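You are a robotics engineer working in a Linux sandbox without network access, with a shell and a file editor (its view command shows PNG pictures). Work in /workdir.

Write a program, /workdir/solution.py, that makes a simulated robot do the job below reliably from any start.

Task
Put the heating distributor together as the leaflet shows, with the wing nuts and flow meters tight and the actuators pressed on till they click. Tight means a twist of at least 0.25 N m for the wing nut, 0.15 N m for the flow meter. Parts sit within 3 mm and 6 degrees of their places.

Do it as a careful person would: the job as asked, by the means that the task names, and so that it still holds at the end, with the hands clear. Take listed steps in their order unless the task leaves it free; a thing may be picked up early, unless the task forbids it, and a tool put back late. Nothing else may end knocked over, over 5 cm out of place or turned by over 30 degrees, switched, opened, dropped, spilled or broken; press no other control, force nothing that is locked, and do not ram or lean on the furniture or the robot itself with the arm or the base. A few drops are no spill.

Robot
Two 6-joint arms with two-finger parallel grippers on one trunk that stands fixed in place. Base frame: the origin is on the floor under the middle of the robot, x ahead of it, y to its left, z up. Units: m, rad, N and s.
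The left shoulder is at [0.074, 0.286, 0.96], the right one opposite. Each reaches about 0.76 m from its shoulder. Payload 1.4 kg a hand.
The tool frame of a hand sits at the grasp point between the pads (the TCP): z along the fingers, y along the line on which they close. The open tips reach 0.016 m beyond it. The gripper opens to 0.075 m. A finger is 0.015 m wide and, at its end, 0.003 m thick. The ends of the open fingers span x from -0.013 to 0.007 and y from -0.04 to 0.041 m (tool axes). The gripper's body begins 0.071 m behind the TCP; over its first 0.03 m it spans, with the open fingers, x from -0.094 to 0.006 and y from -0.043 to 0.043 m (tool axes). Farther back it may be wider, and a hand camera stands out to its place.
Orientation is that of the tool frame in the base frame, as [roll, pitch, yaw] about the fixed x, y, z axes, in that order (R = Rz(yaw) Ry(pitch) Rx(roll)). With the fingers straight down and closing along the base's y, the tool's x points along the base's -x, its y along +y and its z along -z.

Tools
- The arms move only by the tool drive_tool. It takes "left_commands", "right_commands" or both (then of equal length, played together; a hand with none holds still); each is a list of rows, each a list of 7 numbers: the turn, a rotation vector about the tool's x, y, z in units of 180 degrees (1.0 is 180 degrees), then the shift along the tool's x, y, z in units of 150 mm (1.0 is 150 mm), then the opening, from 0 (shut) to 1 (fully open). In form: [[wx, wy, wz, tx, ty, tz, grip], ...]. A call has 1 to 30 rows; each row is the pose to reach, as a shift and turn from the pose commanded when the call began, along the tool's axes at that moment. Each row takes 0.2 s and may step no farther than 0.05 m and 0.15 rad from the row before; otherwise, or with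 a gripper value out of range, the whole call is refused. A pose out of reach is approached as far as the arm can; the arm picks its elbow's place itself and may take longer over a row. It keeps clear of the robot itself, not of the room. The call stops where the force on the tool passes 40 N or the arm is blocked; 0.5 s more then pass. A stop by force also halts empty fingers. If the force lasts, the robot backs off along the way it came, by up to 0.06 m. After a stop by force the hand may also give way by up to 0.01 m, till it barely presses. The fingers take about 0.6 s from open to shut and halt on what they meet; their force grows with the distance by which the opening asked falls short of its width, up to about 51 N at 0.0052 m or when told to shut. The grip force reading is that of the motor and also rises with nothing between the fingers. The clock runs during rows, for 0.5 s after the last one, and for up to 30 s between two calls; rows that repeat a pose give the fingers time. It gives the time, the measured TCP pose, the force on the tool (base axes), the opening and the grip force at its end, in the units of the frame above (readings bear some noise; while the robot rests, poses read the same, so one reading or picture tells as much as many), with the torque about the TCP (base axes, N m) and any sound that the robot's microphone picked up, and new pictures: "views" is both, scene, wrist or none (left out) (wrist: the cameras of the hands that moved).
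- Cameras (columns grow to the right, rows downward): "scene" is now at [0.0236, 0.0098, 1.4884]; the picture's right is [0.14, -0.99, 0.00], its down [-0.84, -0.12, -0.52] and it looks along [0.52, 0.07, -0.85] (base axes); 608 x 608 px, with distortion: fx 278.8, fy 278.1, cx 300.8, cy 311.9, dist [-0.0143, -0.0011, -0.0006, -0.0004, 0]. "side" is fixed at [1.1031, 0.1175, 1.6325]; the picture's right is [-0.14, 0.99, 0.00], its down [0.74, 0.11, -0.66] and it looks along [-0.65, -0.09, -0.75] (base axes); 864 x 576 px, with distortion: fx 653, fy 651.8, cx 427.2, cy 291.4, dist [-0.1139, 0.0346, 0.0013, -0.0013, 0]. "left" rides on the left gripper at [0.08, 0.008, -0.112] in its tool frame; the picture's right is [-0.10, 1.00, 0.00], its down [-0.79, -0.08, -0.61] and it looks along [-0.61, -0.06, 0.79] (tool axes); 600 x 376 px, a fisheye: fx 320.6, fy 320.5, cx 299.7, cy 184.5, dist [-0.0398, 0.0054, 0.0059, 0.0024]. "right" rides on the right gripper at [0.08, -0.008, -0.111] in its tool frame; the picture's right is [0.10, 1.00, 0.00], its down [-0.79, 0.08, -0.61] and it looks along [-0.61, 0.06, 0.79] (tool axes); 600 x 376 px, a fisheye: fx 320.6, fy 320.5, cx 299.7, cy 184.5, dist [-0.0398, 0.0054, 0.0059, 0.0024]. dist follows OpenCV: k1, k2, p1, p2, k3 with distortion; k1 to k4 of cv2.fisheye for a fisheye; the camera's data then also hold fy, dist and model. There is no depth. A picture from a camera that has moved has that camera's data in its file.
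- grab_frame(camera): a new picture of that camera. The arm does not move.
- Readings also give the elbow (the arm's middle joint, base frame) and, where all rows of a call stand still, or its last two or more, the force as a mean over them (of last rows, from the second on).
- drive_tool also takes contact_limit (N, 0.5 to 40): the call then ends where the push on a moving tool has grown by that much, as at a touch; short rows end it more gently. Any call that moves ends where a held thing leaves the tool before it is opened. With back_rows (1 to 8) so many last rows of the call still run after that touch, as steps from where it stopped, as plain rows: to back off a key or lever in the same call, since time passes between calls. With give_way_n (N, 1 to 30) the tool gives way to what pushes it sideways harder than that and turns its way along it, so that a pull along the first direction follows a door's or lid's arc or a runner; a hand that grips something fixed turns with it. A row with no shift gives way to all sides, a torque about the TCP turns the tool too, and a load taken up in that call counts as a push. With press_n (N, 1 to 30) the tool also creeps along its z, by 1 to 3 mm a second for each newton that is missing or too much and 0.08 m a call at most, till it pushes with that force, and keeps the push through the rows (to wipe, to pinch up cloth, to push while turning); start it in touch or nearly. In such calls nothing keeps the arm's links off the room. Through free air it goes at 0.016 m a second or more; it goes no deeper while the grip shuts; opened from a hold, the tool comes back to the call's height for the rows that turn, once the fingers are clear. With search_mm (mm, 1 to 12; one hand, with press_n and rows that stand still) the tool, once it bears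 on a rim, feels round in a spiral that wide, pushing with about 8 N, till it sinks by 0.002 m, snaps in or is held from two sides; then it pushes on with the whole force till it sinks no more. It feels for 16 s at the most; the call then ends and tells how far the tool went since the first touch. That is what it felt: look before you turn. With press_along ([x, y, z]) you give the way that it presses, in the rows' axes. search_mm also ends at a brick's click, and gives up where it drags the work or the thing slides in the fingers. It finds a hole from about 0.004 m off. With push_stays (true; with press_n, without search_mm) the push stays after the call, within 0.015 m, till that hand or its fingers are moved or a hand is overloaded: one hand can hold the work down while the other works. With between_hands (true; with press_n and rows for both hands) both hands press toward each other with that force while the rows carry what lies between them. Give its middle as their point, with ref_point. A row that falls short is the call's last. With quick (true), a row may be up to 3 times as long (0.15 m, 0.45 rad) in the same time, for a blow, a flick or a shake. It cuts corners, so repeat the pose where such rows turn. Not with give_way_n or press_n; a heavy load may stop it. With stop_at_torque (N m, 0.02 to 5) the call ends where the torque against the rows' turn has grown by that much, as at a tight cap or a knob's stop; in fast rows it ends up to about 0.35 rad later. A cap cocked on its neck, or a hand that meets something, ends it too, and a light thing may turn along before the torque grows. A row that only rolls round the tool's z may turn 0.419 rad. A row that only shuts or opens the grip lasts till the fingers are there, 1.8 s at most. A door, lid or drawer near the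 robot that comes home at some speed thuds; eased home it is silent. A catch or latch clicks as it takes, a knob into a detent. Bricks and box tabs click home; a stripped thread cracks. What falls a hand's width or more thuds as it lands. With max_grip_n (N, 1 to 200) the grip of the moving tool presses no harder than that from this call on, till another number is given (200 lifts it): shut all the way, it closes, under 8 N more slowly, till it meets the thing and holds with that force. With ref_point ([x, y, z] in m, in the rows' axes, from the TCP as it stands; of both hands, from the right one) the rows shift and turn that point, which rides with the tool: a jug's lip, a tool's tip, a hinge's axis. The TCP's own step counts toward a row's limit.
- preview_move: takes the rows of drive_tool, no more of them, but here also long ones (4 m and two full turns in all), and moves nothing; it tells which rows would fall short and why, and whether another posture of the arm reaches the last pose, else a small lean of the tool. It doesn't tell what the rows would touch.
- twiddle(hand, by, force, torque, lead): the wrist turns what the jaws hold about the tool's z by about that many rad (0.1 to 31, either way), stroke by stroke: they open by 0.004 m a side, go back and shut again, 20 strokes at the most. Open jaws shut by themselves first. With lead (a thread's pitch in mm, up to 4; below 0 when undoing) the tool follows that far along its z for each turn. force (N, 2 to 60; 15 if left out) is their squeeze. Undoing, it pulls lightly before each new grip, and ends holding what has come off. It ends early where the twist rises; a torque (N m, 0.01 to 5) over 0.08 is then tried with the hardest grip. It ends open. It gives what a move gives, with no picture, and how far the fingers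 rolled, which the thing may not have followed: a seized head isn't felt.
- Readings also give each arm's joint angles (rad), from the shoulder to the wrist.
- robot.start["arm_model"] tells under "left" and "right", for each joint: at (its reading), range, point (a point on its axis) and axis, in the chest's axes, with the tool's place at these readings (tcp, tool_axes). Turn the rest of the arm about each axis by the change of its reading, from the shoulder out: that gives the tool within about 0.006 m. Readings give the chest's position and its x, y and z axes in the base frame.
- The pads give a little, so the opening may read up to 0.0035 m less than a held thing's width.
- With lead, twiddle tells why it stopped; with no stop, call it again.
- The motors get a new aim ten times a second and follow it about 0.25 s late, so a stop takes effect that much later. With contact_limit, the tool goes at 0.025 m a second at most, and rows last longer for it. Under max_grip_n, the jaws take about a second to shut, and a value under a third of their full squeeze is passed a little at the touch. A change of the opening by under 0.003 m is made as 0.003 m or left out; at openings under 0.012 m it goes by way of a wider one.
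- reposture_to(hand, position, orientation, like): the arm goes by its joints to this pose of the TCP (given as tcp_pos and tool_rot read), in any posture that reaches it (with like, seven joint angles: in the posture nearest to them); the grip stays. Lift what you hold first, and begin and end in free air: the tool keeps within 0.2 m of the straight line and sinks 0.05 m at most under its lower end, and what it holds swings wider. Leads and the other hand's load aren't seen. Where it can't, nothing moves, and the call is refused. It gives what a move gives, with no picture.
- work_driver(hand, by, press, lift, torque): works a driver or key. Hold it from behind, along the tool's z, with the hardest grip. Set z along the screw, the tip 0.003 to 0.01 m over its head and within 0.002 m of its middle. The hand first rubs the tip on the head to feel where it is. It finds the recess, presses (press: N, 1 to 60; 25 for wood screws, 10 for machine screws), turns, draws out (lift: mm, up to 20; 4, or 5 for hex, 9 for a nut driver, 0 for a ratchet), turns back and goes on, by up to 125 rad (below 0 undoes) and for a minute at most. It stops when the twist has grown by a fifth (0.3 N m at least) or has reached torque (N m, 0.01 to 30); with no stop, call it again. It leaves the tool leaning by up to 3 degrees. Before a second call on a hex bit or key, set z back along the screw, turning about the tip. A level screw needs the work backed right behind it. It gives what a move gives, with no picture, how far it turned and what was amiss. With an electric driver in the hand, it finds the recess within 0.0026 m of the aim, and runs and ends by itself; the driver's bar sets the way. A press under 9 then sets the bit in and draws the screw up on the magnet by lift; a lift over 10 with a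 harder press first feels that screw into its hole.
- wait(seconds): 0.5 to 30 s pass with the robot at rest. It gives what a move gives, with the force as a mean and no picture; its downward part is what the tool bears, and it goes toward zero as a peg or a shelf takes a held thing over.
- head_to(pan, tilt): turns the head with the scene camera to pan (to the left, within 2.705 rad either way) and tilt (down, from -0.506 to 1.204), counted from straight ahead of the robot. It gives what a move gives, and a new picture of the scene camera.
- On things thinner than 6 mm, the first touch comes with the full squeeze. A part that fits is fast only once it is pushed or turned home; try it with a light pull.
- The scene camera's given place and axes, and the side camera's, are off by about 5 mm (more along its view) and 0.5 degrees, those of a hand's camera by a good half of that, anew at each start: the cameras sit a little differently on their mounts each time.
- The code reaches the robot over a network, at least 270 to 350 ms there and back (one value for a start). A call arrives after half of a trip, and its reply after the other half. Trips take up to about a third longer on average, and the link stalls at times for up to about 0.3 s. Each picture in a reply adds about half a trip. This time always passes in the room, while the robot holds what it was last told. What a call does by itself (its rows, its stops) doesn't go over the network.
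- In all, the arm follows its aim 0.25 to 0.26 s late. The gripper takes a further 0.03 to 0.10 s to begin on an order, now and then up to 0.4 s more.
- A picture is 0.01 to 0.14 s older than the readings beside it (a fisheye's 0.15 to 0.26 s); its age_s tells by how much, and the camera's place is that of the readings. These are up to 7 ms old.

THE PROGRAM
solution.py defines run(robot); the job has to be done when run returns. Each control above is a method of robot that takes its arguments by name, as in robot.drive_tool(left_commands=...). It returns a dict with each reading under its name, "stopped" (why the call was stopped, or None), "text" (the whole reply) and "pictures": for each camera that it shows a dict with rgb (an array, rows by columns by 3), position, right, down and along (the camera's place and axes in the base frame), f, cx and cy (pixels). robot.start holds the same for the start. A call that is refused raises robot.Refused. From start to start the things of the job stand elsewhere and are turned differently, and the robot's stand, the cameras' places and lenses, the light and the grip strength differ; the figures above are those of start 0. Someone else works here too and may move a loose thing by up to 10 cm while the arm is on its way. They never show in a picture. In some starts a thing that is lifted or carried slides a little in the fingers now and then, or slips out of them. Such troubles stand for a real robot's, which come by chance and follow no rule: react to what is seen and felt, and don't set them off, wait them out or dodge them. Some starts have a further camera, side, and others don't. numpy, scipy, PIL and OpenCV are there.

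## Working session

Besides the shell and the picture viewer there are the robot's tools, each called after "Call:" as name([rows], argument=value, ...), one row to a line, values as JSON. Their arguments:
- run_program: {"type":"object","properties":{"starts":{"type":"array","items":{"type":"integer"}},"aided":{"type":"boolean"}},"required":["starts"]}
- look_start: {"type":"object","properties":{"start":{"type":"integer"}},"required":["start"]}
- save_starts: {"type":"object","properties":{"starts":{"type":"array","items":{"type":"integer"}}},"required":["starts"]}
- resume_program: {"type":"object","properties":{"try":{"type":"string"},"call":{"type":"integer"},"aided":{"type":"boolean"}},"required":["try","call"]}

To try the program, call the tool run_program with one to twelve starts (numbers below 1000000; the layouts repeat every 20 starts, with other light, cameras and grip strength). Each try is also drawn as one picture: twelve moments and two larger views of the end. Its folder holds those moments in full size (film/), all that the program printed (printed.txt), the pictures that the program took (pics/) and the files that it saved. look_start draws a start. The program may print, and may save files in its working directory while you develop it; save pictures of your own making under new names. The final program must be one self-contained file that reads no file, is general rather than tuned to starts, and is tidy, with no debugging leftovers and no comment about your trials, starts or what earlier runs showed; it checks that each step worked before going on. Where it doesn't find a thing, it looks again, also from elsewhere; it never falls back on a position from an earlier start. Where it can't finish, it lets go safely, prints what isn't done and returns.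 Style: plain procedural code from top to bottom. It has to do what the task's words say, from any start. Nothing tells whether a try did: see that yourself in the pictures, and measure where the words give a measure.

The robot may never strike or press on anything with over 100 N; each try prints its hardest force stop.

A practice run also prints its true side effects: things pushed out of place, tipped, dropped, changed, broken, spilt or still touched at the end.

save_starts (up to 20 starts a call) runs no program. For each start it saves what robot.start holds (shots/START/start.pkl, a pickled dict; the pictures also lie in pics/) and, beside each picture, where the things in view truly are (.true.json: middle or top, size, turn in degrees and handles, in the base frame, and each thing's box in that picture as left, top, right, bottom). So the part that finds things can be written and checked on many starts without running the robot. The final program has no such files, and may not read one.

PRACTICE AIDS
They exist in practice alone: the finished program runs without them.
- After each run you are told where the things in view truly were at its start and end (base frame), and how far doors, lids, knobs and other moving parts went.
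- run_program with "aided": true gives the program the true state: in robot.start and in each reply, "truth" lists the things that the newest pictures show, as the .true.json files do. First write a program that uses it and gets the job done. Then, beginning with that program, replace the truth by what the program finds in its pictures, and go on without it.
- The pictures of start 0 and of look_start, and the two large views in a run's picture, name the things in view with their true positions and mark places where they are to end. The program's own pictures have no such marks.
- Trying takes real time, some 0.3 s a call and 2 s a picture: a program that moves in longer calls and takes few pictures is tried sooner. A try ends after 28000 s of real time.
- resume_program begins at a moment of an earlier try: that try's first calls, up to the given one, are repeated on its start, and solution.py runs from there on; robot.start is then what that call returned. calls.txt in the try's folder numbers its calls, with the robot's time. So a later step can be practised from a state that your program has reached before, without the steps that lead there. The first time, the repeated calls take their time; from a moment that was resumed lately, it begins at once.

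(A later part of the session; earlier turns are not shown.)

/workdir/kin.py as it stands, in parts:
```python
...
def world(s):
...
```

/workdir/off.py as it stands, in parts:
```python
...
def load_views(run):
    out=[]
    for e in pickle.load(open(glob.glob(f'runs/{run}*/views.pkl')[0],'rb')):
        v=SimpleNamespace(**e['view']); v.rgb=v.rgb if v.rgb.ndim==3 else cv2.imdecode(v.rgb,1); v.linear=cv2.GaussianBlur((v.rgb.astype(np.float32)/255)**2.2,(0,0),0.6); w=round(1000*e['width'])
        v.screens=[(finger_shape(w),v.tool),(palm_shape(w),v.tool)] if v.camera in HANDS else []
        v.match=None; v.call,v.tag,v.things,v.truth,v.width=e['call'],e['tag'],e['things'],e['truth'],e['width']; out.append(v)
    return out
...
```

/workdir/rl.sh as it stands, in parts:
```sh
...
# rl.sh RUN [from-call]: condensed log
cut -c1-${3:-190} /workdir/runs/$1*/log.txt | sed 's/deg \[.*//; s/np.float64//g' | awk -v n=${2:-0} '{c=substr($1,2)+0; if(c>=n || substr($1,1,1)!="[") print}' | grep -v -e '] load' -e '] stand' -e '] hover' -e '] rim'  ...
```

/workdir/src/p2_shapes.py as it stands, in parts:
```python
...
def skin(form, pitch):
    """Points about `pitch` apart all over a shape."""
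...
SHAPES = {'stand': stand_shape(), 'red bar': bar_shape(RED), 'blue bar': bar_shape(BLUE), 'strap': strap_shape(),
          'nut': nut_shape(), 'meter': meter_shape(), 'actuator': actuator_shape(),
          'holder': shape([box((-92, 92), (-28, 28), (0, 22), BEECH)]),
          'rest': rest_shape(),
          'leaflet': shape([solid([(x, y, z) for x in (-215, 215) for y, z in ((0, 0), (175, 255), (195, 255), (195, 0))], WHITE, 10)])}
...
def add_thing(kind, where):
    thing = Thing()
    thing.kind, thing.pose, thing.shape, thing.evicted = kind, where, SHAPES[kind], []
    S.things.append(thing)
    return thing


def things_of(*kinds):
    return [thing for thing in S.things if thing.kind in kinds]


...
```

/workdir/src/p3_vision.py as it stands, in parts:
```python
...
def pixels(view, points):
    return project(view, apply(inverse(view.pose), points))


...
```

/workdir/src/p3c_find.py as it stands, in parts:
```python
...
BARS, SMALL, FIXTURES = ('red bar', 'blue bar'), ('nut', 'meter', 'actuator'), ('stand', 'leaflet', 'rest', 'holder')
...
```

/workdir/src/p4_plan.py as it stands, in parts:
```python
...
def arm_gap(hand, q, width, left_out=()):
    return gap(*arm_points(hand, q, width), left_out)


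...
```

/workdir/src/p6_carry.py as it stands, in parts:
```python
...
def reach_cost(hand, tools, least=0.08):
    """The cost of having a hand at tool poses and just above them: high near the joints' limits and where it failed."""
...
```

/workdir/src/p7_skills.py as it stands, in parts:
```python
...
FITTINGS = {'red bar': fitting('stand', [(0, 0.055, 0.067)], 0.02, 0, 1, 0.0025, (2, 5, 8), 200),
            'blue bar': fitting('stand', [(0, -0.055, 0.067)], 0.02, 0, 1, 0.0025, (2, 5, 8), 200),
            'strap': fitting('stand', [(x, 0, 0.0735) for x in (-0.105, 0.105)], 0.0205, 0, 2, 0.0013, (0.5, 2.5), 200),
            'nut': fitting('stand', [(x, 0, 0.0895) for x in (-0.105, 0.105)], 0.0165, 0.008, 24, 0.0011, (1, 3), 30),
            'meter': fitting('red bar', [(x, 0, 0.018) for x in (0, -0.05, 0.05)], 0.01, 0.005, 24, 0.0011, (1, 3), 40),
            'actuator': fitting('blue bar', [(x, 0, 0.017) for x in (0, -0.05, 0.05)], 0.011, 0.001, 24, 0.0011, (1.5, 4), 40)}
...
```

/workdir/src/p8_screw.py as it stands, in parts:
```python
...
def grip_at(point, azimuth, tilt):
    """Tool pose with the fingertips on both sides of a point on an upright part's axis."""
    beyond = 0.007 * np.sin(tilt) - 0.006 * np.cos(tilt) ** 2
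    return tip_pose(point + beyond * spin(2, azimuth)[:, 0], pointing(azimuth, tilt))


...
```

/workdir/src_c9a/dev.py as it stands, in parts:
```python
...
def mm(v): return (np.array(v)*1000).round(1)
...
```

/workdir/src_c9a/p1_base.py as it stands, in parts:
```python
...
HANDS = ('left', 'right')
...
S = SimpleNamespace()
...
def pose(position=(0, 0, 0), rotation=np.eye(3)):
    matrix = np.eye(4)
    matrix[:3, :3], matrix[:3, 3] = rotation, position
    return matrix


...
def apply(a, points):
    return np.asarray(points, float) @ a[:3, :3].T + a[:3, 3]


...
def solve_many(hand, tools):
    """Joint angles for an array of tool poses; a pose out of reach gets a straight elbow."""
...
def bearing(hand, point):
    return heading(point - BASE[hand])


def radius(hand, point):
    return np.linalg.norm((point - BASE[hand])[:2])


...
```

View /workdir/v/a.png

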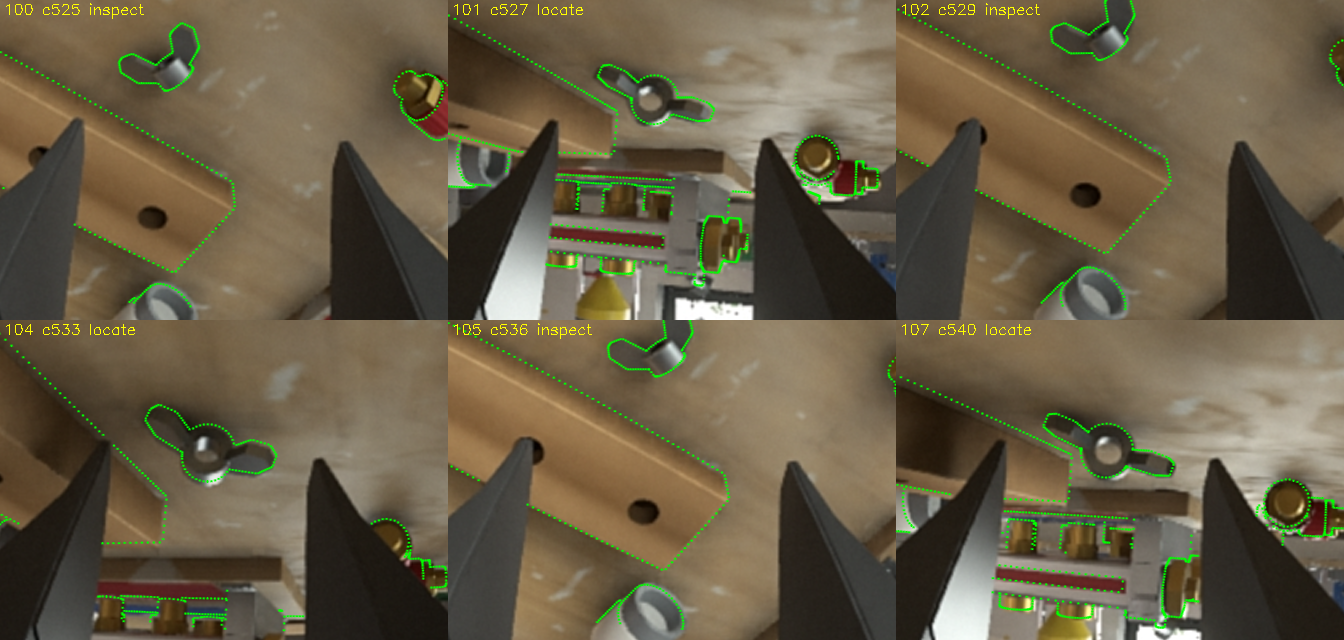

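```bash
cd /workdir; sed 's/np.float64//g' runs/043_start15/log.txt | awk '{c=substr($1,2)+0; if(c>=278 && c<=289 || c>=1100 && c<=1110 || c>=1141&&c<=1150) print}' | grep -v -e '] stand' -e 'locate' | cut -c1-150; cat > t.py <<'E'
exec(open('off.py').read())
for run in ('043_start19','043_start12','043_start15','043_start4','042_start13','042_start3','042_start14','042_start0'):
    V=load_views(run); last=None; out=[]
    for v in V:
        s=sorted((t['centre'][1],t['centre'][2],t['yaw'],t['tilt']) for t in v.truth or [] if t['name']=='clamp strap' and .815<t['centre'][2]<.836)
        for e in s:
            k=round(e[0],1); 
            if not any(o[0]==k and abs(o[3]-e[2])<1.5 and abs(o[2]-e[1])<.0015 for o in out): out.append((k,v.call,e[1],e[2],e[3]))
    print(run,out[:12])
E
OMP_NUM_THREADS=1 python3 t.py | cut -c1-400; grep "STROKE nut" runs/043_start19/log.txt | head -24 | tail -14 | cut -c1-130
```

```text
[278 t644] at grasp [-0.1 -0.1 -1.8] mm [0.4 0.  0.2] deg
[279 t647] closed 0.0395 29.1 ([0.9, 0.0, 1.0], [0.05, 0.01, 0.0])
[284 t659]    >> drive_tool {} stopped in row 6 (left hand): the held thing left the tool; the commanded pose is now the measured one | 
[285 t663] SETBACK the nut slipped from the fingers
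[289 t672] plan nut left 1  0.016 [-4.  0. 18.] 0.0 30/68 -> 30/68 [0.564  0.0566 0.8374] 5.7
[1100 t2085] at grasp [ 0.4 -0.1 -0.6] mm [-0.   0.  -0.1] deg
[1101 t2088] closed 0.0397 29.9 ([-1.6, 0.4, -0.1], [-0.01, 0.06, 0.01])
[1105 t2099]    >> drive_tool {} stopped in row 5 (left hand): the held thing left the tool; the commanded pose is now the measured one | 
[1106 t2102] SETBACK the nut slipped from the fingers
[1110 t2112] plan nut left 3  0.041 [ 2.  8. 13.] -0.0 12/26 -> 10/28 [0.4353 0.2292 0.7482] 16.0
[1141 t2185] at grasp [ 0.4 -0.2 -0.4] mm [ 0.1 -1.4  0.4] deg
[1142 t2188] closed 0.0397 30.0 ([0.3, 0.5, -0.5], [0.0, 0.03, 0.0])
[1146 t2198]    >> drive_tool {} stopped in row 7 (left hand): the held thing left the tool; the commanded pose is now the measured one | 
[1147 t2202] SETBACK the nut slipped from the fingers
043_start19 [(0.2, 271, 0.822, 90.0, 0), (0.0, 398, 0.831, -90.0, 180), (0.2, 514, 0.824, 83.0, 2), (0.0, 1404, 0.834, -110.0, 178)]
043_start12 [(0.1, 196, 0.822, -180.0, 0), (0.1, 671, 0.822, 180.0, 0)]
043_start15 [(0.1, 211, 0.822, 72.0, 0), (0.3, 239, 0.822, 72.0, 0)]
043_start4 [(0.2, 224, 0.822, 179.0, 0)]
042_start13 [(0.3, 158, 0.822, -86.0, 0), (0.1, 212, 0.822, 94.0, 0)]
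042_start3 [(0.3, 166, 0.822, -95.0, 0), (0.1, 190, 0.822, 85.0, 0), (0.3, 244, 0.824, -93.0, 1)]
042_start14 [(0.3, 206, 0.822, 93.0, 0), (0.1, 230, 0.822, 93.0, 0)]
042_start0 [(0.2, 207, 0.822, 90.0, 0), (-0.0, 547, 0.822, -90.0, 0)]
[474 t1177] STROKE nut 825.0 0.0151 0.0151 twist 0.14 astray [ 1.3  0.3 -2.2] ([0.59, 0.215, 0.845], 11.0, 0)
[476 t1182] STROKE nut 900.0 0.0151 0.0152 twist 0.09 astray [ 0.4 -0.7  0. ] ([0.59, 0.215, 0.845], -64.0, 0)
[482 t1200] STROKE nut 975.0 0.0151 0.0151 twist 0.11 astray [ 1.4  0.1 -2.4] ([0.59, 0.215, 0.845], -169.0, 0)
[484 t1205] STROKE nut 1050.0 0.0151 0.0152 twist 0.09 astray [ 0.8 -1.1 -0.1] ([0.59, 0.215, 0.845], 116.0, 0)
[490 t1222] STROKE nut 1125.0 0.0151 0.0151 twist 0.13 astray [ 1.9  0.1 -2.5] ([0.59, 0.215, 0.844], 11.0, 0)
[492 t1226] STROKE nut 1200.0 0.0151 0.0152 twist 0.08 astray [ 1.  -1.  -0.5] ([0.59, 0.215, 0.844], -64.0, 0)
[498 t1245] STROKE nut 1275.0 0.0152 0.0151 twist 0.09 astray [-2.1  0.1  1.4] ([0.59, 0.215, 0.844], -169.0, 0)
[500 t1249] STROKE nut 1350.0 0.0152 0.0152 twist 0.22 astray [-2.2 -0.8  3.7] ([0.59, 0.215, 0.843], 117.0, 0)
[506 t1267] STROKE nut 1425.0 0.0191 0.0184 twist 0.65 astray [ 2.7 -1.2 -3.4] ([0.59, 0.215, 0.843], 21.0, 0)
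[508 t1269] STROKE nut 1443.8 0.0191 0.0184 twist 0.74 astray [ 2.7 -2.1 -2. ] ([0.59, 0.215, 0.843], 3.0, 0)
[615 t1478] STROKE nut 90.0 0.0172 0.0153 twist 0.14 astray [ 0.5  0.7 -0.4] ([0.59, 0.005, 0.848], 87.0, 0)
[621 t1493] STROKE nut 180.0 0.039 0.0153 twist -0.03 astray [ 1.1 -0.5  1.2] ([0.59, 0.005, 0.848], -52.0, 0)
[627 t1505] STROKE nut 270.0 0.0387 0.0215 twist 0.03 astray [  4.6 -10.7   6.7] ([0.59, 0.005, 0.848], -28.0, 0)
[632 t1522] STROKE nut 360.0 0.0152 0.0152 twist 0.12 astray [-0.3  0.9  0.3] ([0.59, 0.005, 0.848], -93.0, 0)
```

```bash
cd /workdir; cat > t.py <<'E'
exec(open('off.py').read())
V=load_views('043_start19')
for v in V:
    if 395<v.call<520: print(v.call,v.tag,[(t['centre'],t['yaw'],t['tilt']) for t in v.truth or [] if t['name']=='clamp strap' and t['centre'][1]>.1],[mm(p[:3,3]) for k,p in v.things if k=='stand'])
E
OMP_NUM_THREADS=1 python3 t.py | cut -c1-200;  sed 's/np.float64//g' runs/043_start19/log.txt | awk '{c=substr($1,2)+0; if(c>=410 && c<=470) print}' | cut -c1-150; ls runs/043_start19/pics | wc -l;  ls runs/043_start19/pics | sed -n 200,204p
```

```text
398 placed [([0.591, 0.214, 0.822], 90.0, 0)] [array([591.6, 108.4, 741.5])]
400 placed [([0.591, 0.214, 0.822], 90.0, 0)] [array([591.5, 108.9, 741.2])]
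402 locate [([0.591, 0.214, 0.822], 90.0, 0)] [array([591.5, 108.9, 741.2])]
405 locate [([0.591, 0.214, 0.822], 90.0, 0)] [array([591.5, 108.9, 741.2])]
409 held [([0.591, 0.214, 0.822], 90.0, 0)] [array([591.5, 108.9, 741.2])]
411 hover [([0.591, 0.214, 0.822], 90.0, 0)] [array([590.1, 109.1, 739.6])]
414 hover [([0.591, 0.214, 0.822], 90.0, 0)] [array([590.3, 109.1, 739.4])]
425 stroke [([0.591, 0.214, 0.822], 90.0, 0)] [array([591.1, 110.5, 739.6])]
514 locate [([0.591, 0.216, 0.824], 83.0, 2)] [array([591.1, 110.5, 739.6])]
518 locate [([0.591, 0.216, 0.824], 83.0, 2)] [array([591.1, 110.5, 739.6])]
[411 t1028] stand 0.78 655 [-1.4  0.2 -1.6] mm [0.1 0.2 0. ] deg [0.2 0.2 0.1 1.5 1.2 1.1]
[411 t1028] load 0.57 32 [ 0.  -0.2 -0.2] mm [ 0. -0.  0.] deg slid 0.53 30 [ 0.9 -0.1 -1.4] mm [-0.   0.3 -0.1] deg
[411 t1028] hover [ -1.1  -0.6 -13.7] mm [0.1 0.4 0.1] deg ([0.591, 0.214, 0.875], 168.0, 0)
[414 t1032] stand 0.78 685 [ 0.2  0.  -0.2] mm [ 0.  -0.1 -0.1] deg [0.2 0.2 0.1 1.3 1.1 0.9]
[414 t1032] load 0.5 21 [ 0.4 -0.3  0.2] mm [0.  0.  0.1] deg slid 0.49 20 [ 0.8 -0.3 -0.3] mm [0.  0.3 0.1] deg
[414 t1032] hover [ 0.7 -0.2  1.2] mm [ 0.2 -0.1 -0.3] deg ([0.59, 0.214, 0.86], 168.0, 0)
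[415 t1034]   lower 1 5.6 [-2.4, 0.8, 2.3]
[416 t1036]   lower 3 -1.3 [-10.0, 2.1, 2.3]
[417 t1036] PECK nut 0 [-0. -0.] [-0.2 -0.4] True -9.4 ('true', array([ 0. ,  0. , 18.5]), (170.0, 0))
[420 t1042] stroke plan nut left 48.0 75.0 150.0
[422 t1046] stand 0.72 569 [0.8 0.1 1.1] mm [ 0.1 -0.1  0.2] deg [0.1 0.2 0.1 1.1 0.9 1.3]
[425 t1054] stand 0.62 249 [ 0.   1.3 -0.9] mm [ 0.   0.1 -0.2] deg [0.2 0.2 0.1 2.3 1.7 1.9]
[430 t1061]    >> drive_tool {} stopped in row 16 (left hand): the held thing left the tool; the commanded pose is now the measured one | 
[432 t1067] STROKE nut 75.0 0.0393 0.0227 twist 0.06 astray [10.2 -0.4  0.5] ([0.59, 0.215, 0.848], 138.0, 0)
[433 t1067]    >> drive_tool {} stopped in row 8 (left hand): the held thing left the tool; the commanded pose is now the measured one | 
[435 t1071] STROKE nut 150.0 0.0393 0.0158 twist 0.03 astray [-3.6 -3.8  3.1] ([0.59, 0.215, 0.848], 133.0, 0)
[440 t1084]    >> drive_tool {} stopped in row 5 (left hand): the held thing left the tool; the commanded pose is now the measured one | 
[442 t1088] STROKE nut 225.0 0.0384 0.0153 twist 0.01 astray [-0.7 -5.7 -0.4] ([0.59, 0.215, 0.848], 74.0, 0)
[444 t1094] STROKE nut 300.0 0.0384 0.0154 twist 0.05 astray [ 1.2 -1.4 -0.5] ([0.59, 0.215, 0.848], -64.0, 0)
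[450 t1112] STROKE nut 375.0 0.0153 0.0154 twist 0.1 astray [ 1.6  0.1 -2.3] ([0.59, 0.215, 0.847], -169.0, 0)
[452 t1116] STROKE nut 450.0 0.0153 0.0154 twist 0.11 astray [ 0.9 -1.  -0. ] ([0.59, 0.215, 0.847], 116.0, 0)
[458 t1133] STROKE nut 525.0 0.0153 0.0153 twist 0.1 astray [ 1.3  0.1 -1.9] ([0.59, 0.215, 0.847], 11.0, 0)
[460 t1138] STROKE nut 600.0 0.0153 0.0153 twist 0.09 astray [ 0.3 -1.   0.1] ([0.59, 0.215, 0.846], -65.0, 0)
[466 t1156] STROKE nut 675.0 0.0151 0.0151 twist 0.12 astray [ 0.5  0.4 -1.2] ([0.59, 0.215, 0.846], -169.0, 0)
[468 t1160] STROKE nut 750.0 0.0151 0.0152 twist 0.11 astray [-0.2 -1.   0.8] ([0.59, 0.215, 0.846], 116.0, 0)
834
1193_left.png
1199_left.json
1199_left.png
1201_left.json
1201_left.png
```

```bash
cd /workdir; sed 's/np.float64//g' runs/043_start4/log.txt | awk '{c=substr($1,2)+0; if(c>=143 && c<=158) print}' | cut -c1-260 | grep -v "] stand"; cat > t.py <<'E'
exec(open('kin.py').read().split("if __name__")[0])
def rng(t,p,least):
    best=(0,)
    for h in HANDS:
      for tilt in (24,32,40,44,48,51,54,58,61,64):
        az=bearing(h,p)+np.radians(np.arange(-100,101,5)); T=np.array([grip_at(p,a,np.radians(tilt)) for a in az]); run=0
        for q,c in zip(solve_many(h,T),reach_cost(h,T,least)):
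            run=run+1 if c<5 and arm_gap(h,q,.056,[t])>.001 else 0
            if 5*(run-1)>best[0]: best=(5*(run-1),tilt)
    return best
for L in range(20):
    world(L); st=things_of('stand')[0].pose
    S.things=things_of(*FIXTURES)
    for k in BARS+('strap',):
        for s in FITTINGS[k].seats: add_thing(k,st@pose(s))
    out=[]
    for s in FITTINGS['nut'].seats:
        t=add_thing('nut',st@pose(s)); p=apply(t.pose,Z*.0045); r=min(radius(h,p) for h in HANDS)
        if r>.5: out.append((round(float(r),3),rng(t,p,.1),rng(t,p,.05)))
    print(L,out)
E
OMP_NUM_THREADS=1 python3 t.py | cut -c1-200
```

```text
[143 t382] at grasp [ 1.4 -0.4 -2.9] mm [0.2 1.  0.5] deg
[144 t384] closed 0.0277 56.9 ([-1.9, -1.5, 1.4], [0.13, 0.0, -0.06])
[146 t387] load 0.51 184 [ 1.7  0.2 -1.1] mm [ 0.3 -1.2 -0.2] deg slid 0.68 246 [ 3.3  0.9 -2.9] mm [ 1.3 -1.1  0.7] deg
[149 t401] load 0.29 104 [ 0.5 -0.   0.8] mm [ 0.1  2.  -0.5] deg slid 0.75 259 [-0.3 -0.8  0. ] mm [ 0.3 11.3 -2.5] deg
[149 t401] hover [ -8.4   5.9 -25.2] mm [11.5  2.1 -2.2] deg ([0.589, 0.205, 0.855], -178.0, 12)
[149 t401] SETBACK the left arm cannot go straight to its goal
[150 t401]    >> drive_tool {} stopped in row 30 (left hand): the arm was blocked; the commanded pose is now the measured one | stops so far: 1
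[151 t411] SETBACK the left arm was stopped on its way
[154 t422]   lower 2 6.9 [-6.1, -2.0, 0.7]
[155 t424]   lower 5 6.1 [-4.2, -2.7, 0.8]
[158 t430] laid ([0.465, 0.336, 0.778], -177.0, 0)
0 [(0.544, (140, 48), (140, 44))]
1 [(0.501, (160, 24), (170, 24))]
2 [(0.542, (140, 48), (140, 44))]
3 []
4 [(0.624, (90, 51), (90, 51))]
5 []
6 [(0.517, (150, 32), (160, 44))]
7 [(0.545, (140, 48), (140, 44)), (0.649, (90, 61), (100, 64))]
8 [(0.56, (130, 48), (135, 58)), (0.536, (140, 40), (150, 54))]
9 [(0.544, (140, 48), (140, 44))]
10 []
11 [(0.596, (110, 51), (110, 48)), (0.517, (150, 32), (150, 32))]
12 [(0.562, (130, 51), (130, 48))]
13 [(0.501, (160, 24), (170, 24))]
14 [(0.512, (150, 32), (160, 32))]
15 [(0.566, (130, 51), (130, 48)), (0.56, (130, 48), (130, 44))]
16 [(0.632, (90, 61), (90, 61)), (0.595, (110, 51), (115, 54))]
17 [(0.52, (150, 40), (150, 32))]
18 [(0.584, (110, 48), (120, 51)), (0.531, (140, 40), (150, 44))]
19 [(0.537, (140, 44), (140, 40)), (0.607, (120, 64), (120, 64))]
```

```bash
cd /workdir; cat > t.py <<'E'
exec(open('off.py').read())
for run in ('043_start4','043_start12','043_start15','043_start19','042_start13','042_start3','042_start14','042_start0'):
    V=load_views(run); prev=None; out=[]
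    for v in V:
        if v.tag!='hover': prev=None; continue
        k,P=min(((k,p) for k,p in v.things if k not in FIXTURES),key=lambda e:np.linalg.norm(e[1][:3,3]-v.tool[:3,3]))
        if k!='nut': continue
        tl=min(((np.linalg.norm(t['centre']-P[:3,3]),t['tilt']) for t in v.truth or [] if t['name']=='wing nut'),default=(0,-1))[1]
        if prev is not None:
            at=pixels(prev[0],apply(prev[1],skin(SHAPES['nut'],.002)*[.9,.7,.9]+[0,0,.001])).astype(np.float32)[None]
            a,b=[np.log(cv2.remap(w.linear,at,None,cv2.INTER_LINEAR)+.01).mean(-1).ravel() for w in (prev[0],v)]
            out.append('%.2f'%np.corrcoef(a,b)[0,1]+('(%+d)'%(tl-prev[2]) if abs(tl-prev[2])>1 else ''))
        else: out.append('|c%d'%v.call)
        prev=(v,P,tl)
    print(run,' '.join(out))
E
OMP_NUM_THREADS=1 python3 t.py | cut -c1-600; grep -h "PECK nut" runs/043_start15/log.txt | sed 's/np.float64//g; s/array//' | cut -c1-120 | sed -n '2,12p;24,28p'
```

```text
043_start4 |c308 0.97 0.98 1.00 0.01(+19) 0.86 0.01(+18) 0.98 0.99 0.99 0.98 0.96(+2) 0.87 0.96(+2) 0.90 0.96 0.94 0.98 0.97 0.97 0.80 0.92 0.93 0.95(-2) 0.94 |c851 0.99
043_start12 |c540 1.00 |c706 0.96
043_start15 |c299 1.00 1.00 |c1162 0.99 0.97 1.00 1.00 0.86 0.98 0.95 0.99 0.77 0.96(+8) 0.98(-8) 0.98 0.96 0.76 1.00 1.00 0.44 1.00 1.00 1.00 0.99 1.00 0.99 0.98 1.00 0.99 0.99 1.00 1.00 1.00 1.00 1.00 1.00 0.98 0.99(+7) |c1484 0.99
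043_start19 |c411 1.00 |c563 0.86 0.96 0.92 0.98 0.95 0.93 0.99
042_start13 |c320 1.00 0.99 1.00
042_start3 |c231 0.93 |c393 1.00 1.00 1.00 0.98 0.99 1.00 0.96(+2)
042_start14 |c281 1.00 0.98 |c456 1.00 0.97 0.99
042_start0 |c657 1.00 |c825 0.95 0.97 0.98 0.96 0.97
[1176 t2257] PECK nut 0 [-0. -0.] [-0.3 -0.1] False -0.0 ('true', ([-0.9,  1.5, 26.5]), (149.0, 1))
[1196 t2286] PECK nut 1 [0.6 1.2] [-0.8 -0.3] False 3.2 ('true', ([-0.5,  3.7, 30.5]), (149.0, 2))
[1208 t2303] PECK nut 2 [0.6 1.2] [-0.6  0.5] False -0.3 ('true', ([-0.9,  1.5, 26.5]), (149.0, 5))
[1220 t2321] PECK nut 3 [0.6 1.5] [-0.7 -0.4] False -1.4 ('true', ([-0.6,  0.5, 26.5]), (150.0, 5))
[1232 t2339] PECK nut 4 [0.6 1.5] [-1.   1.2] False -1.3 ('true', ([-0.9,  1.5, 26.5]), (149.0, 6))
[1252 t2368] PECK nut 5 [0.9 1.2] [-0.8  0.2] False -2.4 ('true', ([-0.9,  1.5, 25.5]), (151.0, 9))
[1272 t2397] PECK nut 6 [0.9 1.2] [1.6 2.9] False 5.4 ('true', ([ 4.9,  6.4, 33.5]), (151.0, 7))
[1283 t2413] PECK nut 7 [0.9 0.9] [0.9 1.2] False 5.4 ('true', ([ 3.6,  3.9, 33.5]), (151.0, 8))
[1298 t2435] PECK nut 8 [-0.  -1.8] [ 0.1 -1.4] False 2.6 ('true', ([ 2.3,  1.4, 30.5]), (152.0, 7))
[1306 t2446] PECK nut 9 [ 1.2 -0.3] [ 0.9 -0.1] False 2.6 ('true', ([ 2.3,  1.4, 30.5]), (152.0, 5))
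[1317 t2463] PECK nut 10 [-0.9 -2.4] [-1.  -2.4] False -2.1 ('true', ([ 0.3, -2.3, 25.5]), (166.0, 6))
[1445 t2649] PECK nut 22 [-1.5  2.4] [-1.5  2.7] False -3.9 ('true', ([-0. , -1.4, 25.5]), (166.0, 5))
[1457 t2666] PECK nut 23 [0.6 3.9] [0.6 3.5] False 3.5 ('true', ([ 1.7,  3.3, 31.5]), (166.0, 7))
[1495 t2756] PECK nut 0 [-0. -0.] [-0.1 -0.2] True -8.1 ('true', ([-0.7,  0.1, 18.5]), (-178.0, 0))
```

```bash
cd /workdir && ls && wc -l src/*.py && cat src/p8_screw.py
```

```text
b1.pkl
b1.py
b2.py
b3.py
build.py
bundle.py
c1.py
c2.py
c3.py
c4.py
c5.pkl
c5.py
c6.py
c7.pkl
c7.py
c8.pkl
c8.py
cal.pkl
cam0.py
d1.py
d2.pkl
d2.py
d3.py
d3_0.pkl
d3_1.pkl
ds.pkl
ds.py
dump.py
e1.py
e2.py
e3.py
exp.py
g1.py
g2.py
g3.py
g4.py
g5.py
g6.py
g7.py
g8.py
g9.py
h1.py
h1_0.pkl
h1_1.pkl
h2.py
h3.py
h4.py
h5.py
h6.py
id1.py
id2.py
id3.py
k.py
k1.py
kd.py
kin.py
kin.sh
lg.sh
lib0.py
log.txt
n1.py
n2.py
off.py
pan.py
pics
pl.py
q1.py
r1.py
r2.py
r3.py
rl.sh
runs
sheet.py
shots
solution.py
src
src_c7
src_c9a
start0
sub.py
sv.py
t.py
t1.py
t1.txt
t2.txt
v
vis0.py
z1.py
z2.py
    83 src/dev.py
   337 src/p1_base.py
   170 src/p2_shapes.py
   200 src/p3_vision.py
    81 src/p3b_match.py
   218 src/p3c_find.py
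   158 src/p4_plan.py
   149 src/p5_calib.py
   257 src/p6_carry.py
   311 src/p7_skills.py
   133 src/p8_screw.py
   181 src/p9_job.py
  2278 total


# ---------------------------------------------------------------- screwing and pressing

# For each kind: height of the fingertips over its seat, opening for the way back, least opening when it is held,
# the angle that it takes to screw it home, and the twist that shows it to be tight with some to spare.
THREADS = {'nut': (0.0045, 0.056, 0.012, 40, 0.4), 'meter': (0.021, 0.037, 0.021, 19, 0.24)}


def grip_at(point, azimuth, tilt):
    """Tool pose with the fingertips on both sides of a point on an upright part's axis."""
    beyond = 0.007 * np.sin(tilt) - 0.006 * np.cos(tilt) ** 2
    return tip_pose(point + beyond * spin(2, azimuth)[:, 0], pointing(azimuth, tilt))


def plan_stroke(thing, point, width):
    """The hand, tilt, first azimuth and angle of the widest free sweep round an upright part.

    Wings are either turned by a quarter, so that they are taken by the tips every other time, or by nearly a half.
    """
    options, step = [], np.radians(5)
    for hand, tilt in itertools.product(HANDS, np.radians([0, 8, 16, 24, 32, 40, 44, 48, 51, 54, 58, 61, 64])):
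        azimuths = bearing(hand, point) + step * np.arange(-24, 25)
        tools = np.array([grip_at(point, azimuth, tilt) for azimuth in azimuths])
        run = 0
        for azimuth, q, cost in zip(azimuths, solve_many(hand, tools), reach_cost(hand, tools, 0.1)):
            run = run + 1 if cost < 5 and arm_gap(hand, q, width, [thing]) > 0.001 else 0
            angle = min((run - 1) * step, np.pi)
            if thing.kind == 'nut' and angle < 2.44:
                angle = min(angle, np.pi / 2)
            options.append((0.5 * tilt + 0.2 * abs(azimuth - angle / 2 - azimuths[24]) - angle, hand, tilt, azimuth, angle))
    return min(options)[1:]


def order_seats(kind):
    """The seats of a kind in the order that leaves the hand the most room at each."""
    base, real = base_of(kind).pose, S.things

    @functools.lru_cache(None)
    def hardship(seat, taken):
        S.things = list(real)
        thing = [add_thing(kind, base @ pose(other)) for other in (seat, *taken)][0]
        angle = plan_stroke(thing, apply(thing.pose, 0.021 * Z), 2 * thing.shape.high[0] + 0.011)[3]
        S.things = real
        return 1 / (0.15 + angle) ** 2

    return min(itertools.permutations(FITTINGS[kind].seats),
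               key=lambda order: sum(hardship(seat, frozenset(order[:k])) for k, seat in enumerate(order)))


def swing(hand, point, tilt, first, last, width, push=0.0):
    """Set the jaws, then carry the hand round an upright part."""
    azimuths = np.linspace(first, last, int(abs(last - first) / 0.11) + 2)[1:]
    follow(hand, [solve_many(hand, grip_at(point, azimuth, tilt)) for azimuth in azimuths], width, width > 0, push)


def screw(thing):
    """Turn a part that sits on its thread, stroke by stroke, until it is tight.

    The jaws bring a wing nut into line as they shut, so the wings need not be seen.
    """
    height, width, least, home, tight = THREADS[thing.kind]
    seat = lifted(thing.place, -FITTINGS[thing.kind].rest)

    def point():
        return apply(base_of(thing.kind).pose @ seat, Z * height)

    hand, tilt, first, angle = plan_stroke(thing, point(), width)
    if angle < (1.0 if thing.kind == 'nut' else 0.25):
        raise Setback('there is no room to turn the ' + thing.kind)
    say('stroke plan', thing.kind, hand, deg(tilt), deg(first - bearing(hand, point())), deg(angle))
    travel(hand, solve_many(hand, backed(grip_at(point(), first - angle / 2, tilt), 0.04)), width=width)
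    locate_stand(look(hand), thing.kind)
    shift(hand, grip_at(point(), first - angle / 2, tilt), 0.006)
    azimuth, twists, signs, misses, piece = first - angle / 2, [], 0, 0, np.pi / 2
    while signs < 2 and misses < 3 and thing.turned < 2.5 * home:
        swing(hand, point(), tilt, azimuth, first, width)
        if len(twists) < 1 or misses:
            view = look(hand)
            locate_stand(view, thing.kind)
            snap(view, 'stroke')
        settle(hand, grip_at(point(), first, tilt), 0.01 * Z, Z, 0.002, (0.0025, 0.06))
        set_jaws(hand, 0, 25)
        azimuth, held = first, opening(hand)
        misses = misses + 1 if held < least else 0
        while azimuth > first - angle + 0.01 and signs < 2 and opening(hand) > least:
            step = (azimuth - first + angle) / np.ceil((azimuth - first + angle) / piece - 0.01)
            swing(hand, point(), tilt, azimuth, azimuth - step, 0, 1.0)
            azimuth, thing.turned = azimuth - step, thing.turned + step
            twists.append(S.reply[hand + '_wrist_torque'][2])
            rise = twists[-1] - np.clip(np.median(twists[:8]), 0, 0.25)
            astray = apart(tool_pose(hand), grip_at(point(), azimuth, tilt))[0]
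            say('STROKE', thing.kind, deg(thing.turned), held, opening(hand), 'twist', twists[-1], 'astray', mm((inverse(grip_at(point(), azimuth, tilt)) @ tool_pose(hand))[:3, 3]), where_truly(hand, None, thing))
            signs = signs + 1 if rise > tight else max(0, signs - 0.25)
            if thing.turned > 0.6 * home and (rise > tight / 2 or astray > 0.005 or abs(opening(hand) - held) > 0.0015):
                piece = 0.35
        set_jaws(hand, 0, 25)
    set_jaws(hand, width)
    withdraw(hand)
    if signs < 2:
        thing.place, thing.pose, thing.seen, thing.turned = None, fallen(thing.kind, thing.pose), 1.0, 0
        raise Setback('the %s does not come tight' % thing.kind)
    thing.place = seat


def press(thing):
    """Press an actuator home with the shut fingertips, harder and harder until it clicks."""
    def top(height):
        return apply(base_of(thing.kind).pose @ thing.place, Z * (0.0525 + height))

    options = []
    for hand, tilt, turn in itertools.product(HANDS, np.radians(np.arange(0, 61, 5)), (0, 0.4, -0.4, 0.8, -0.8)):
        tool = tip_pose(top(0), pointing(bearing(hand, top(0)) + turn, tilt))
        options.append((tilt + 0.3 * abs(turn) + reach_cost(hand, tool), hand, tool))
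    for cost, hand, tool in sorted(options, key=lambda option: option[0]):
        if np.isfinite(cost) and arm_gap(hand, solve_many(hand, tool), 0, [thing]) > 0.004:
            break
    else:
        raise Setback('there is no room to press the actuator')
    travel(hand, solve_many(hand, lifted(tool, 0.025)), width=0)
    view = look(hand)
    locate_stand(view, thing.kind)
    snap(view, 'press')
    settle(hand, tip_pose(top(0.006), tool[:3, :3]), 0.015 * Z, Z, 0.0012, (0.003, 0.05))
    q = solve_many(hand, tip_pose(top(0), tool[:3, :3]))
    for push in (4, 12, 18, 23, 28, 33, 38, 44):
        if S.snapped or not follow(hand, [q] * 4, free=False, push=push, pushing=push > 4):
            break
        say('PRESS', push, err(forward(hand, q), tool_pose(hand)), force(hand)[0], S.snapped)
    follow(hand, [q] * 3, free=False)
    shift(hand, lifted(tool_pose(hand), 0.03))
    if not S.snapped:
        raise failure(hand, 'the actuator does not click')
```

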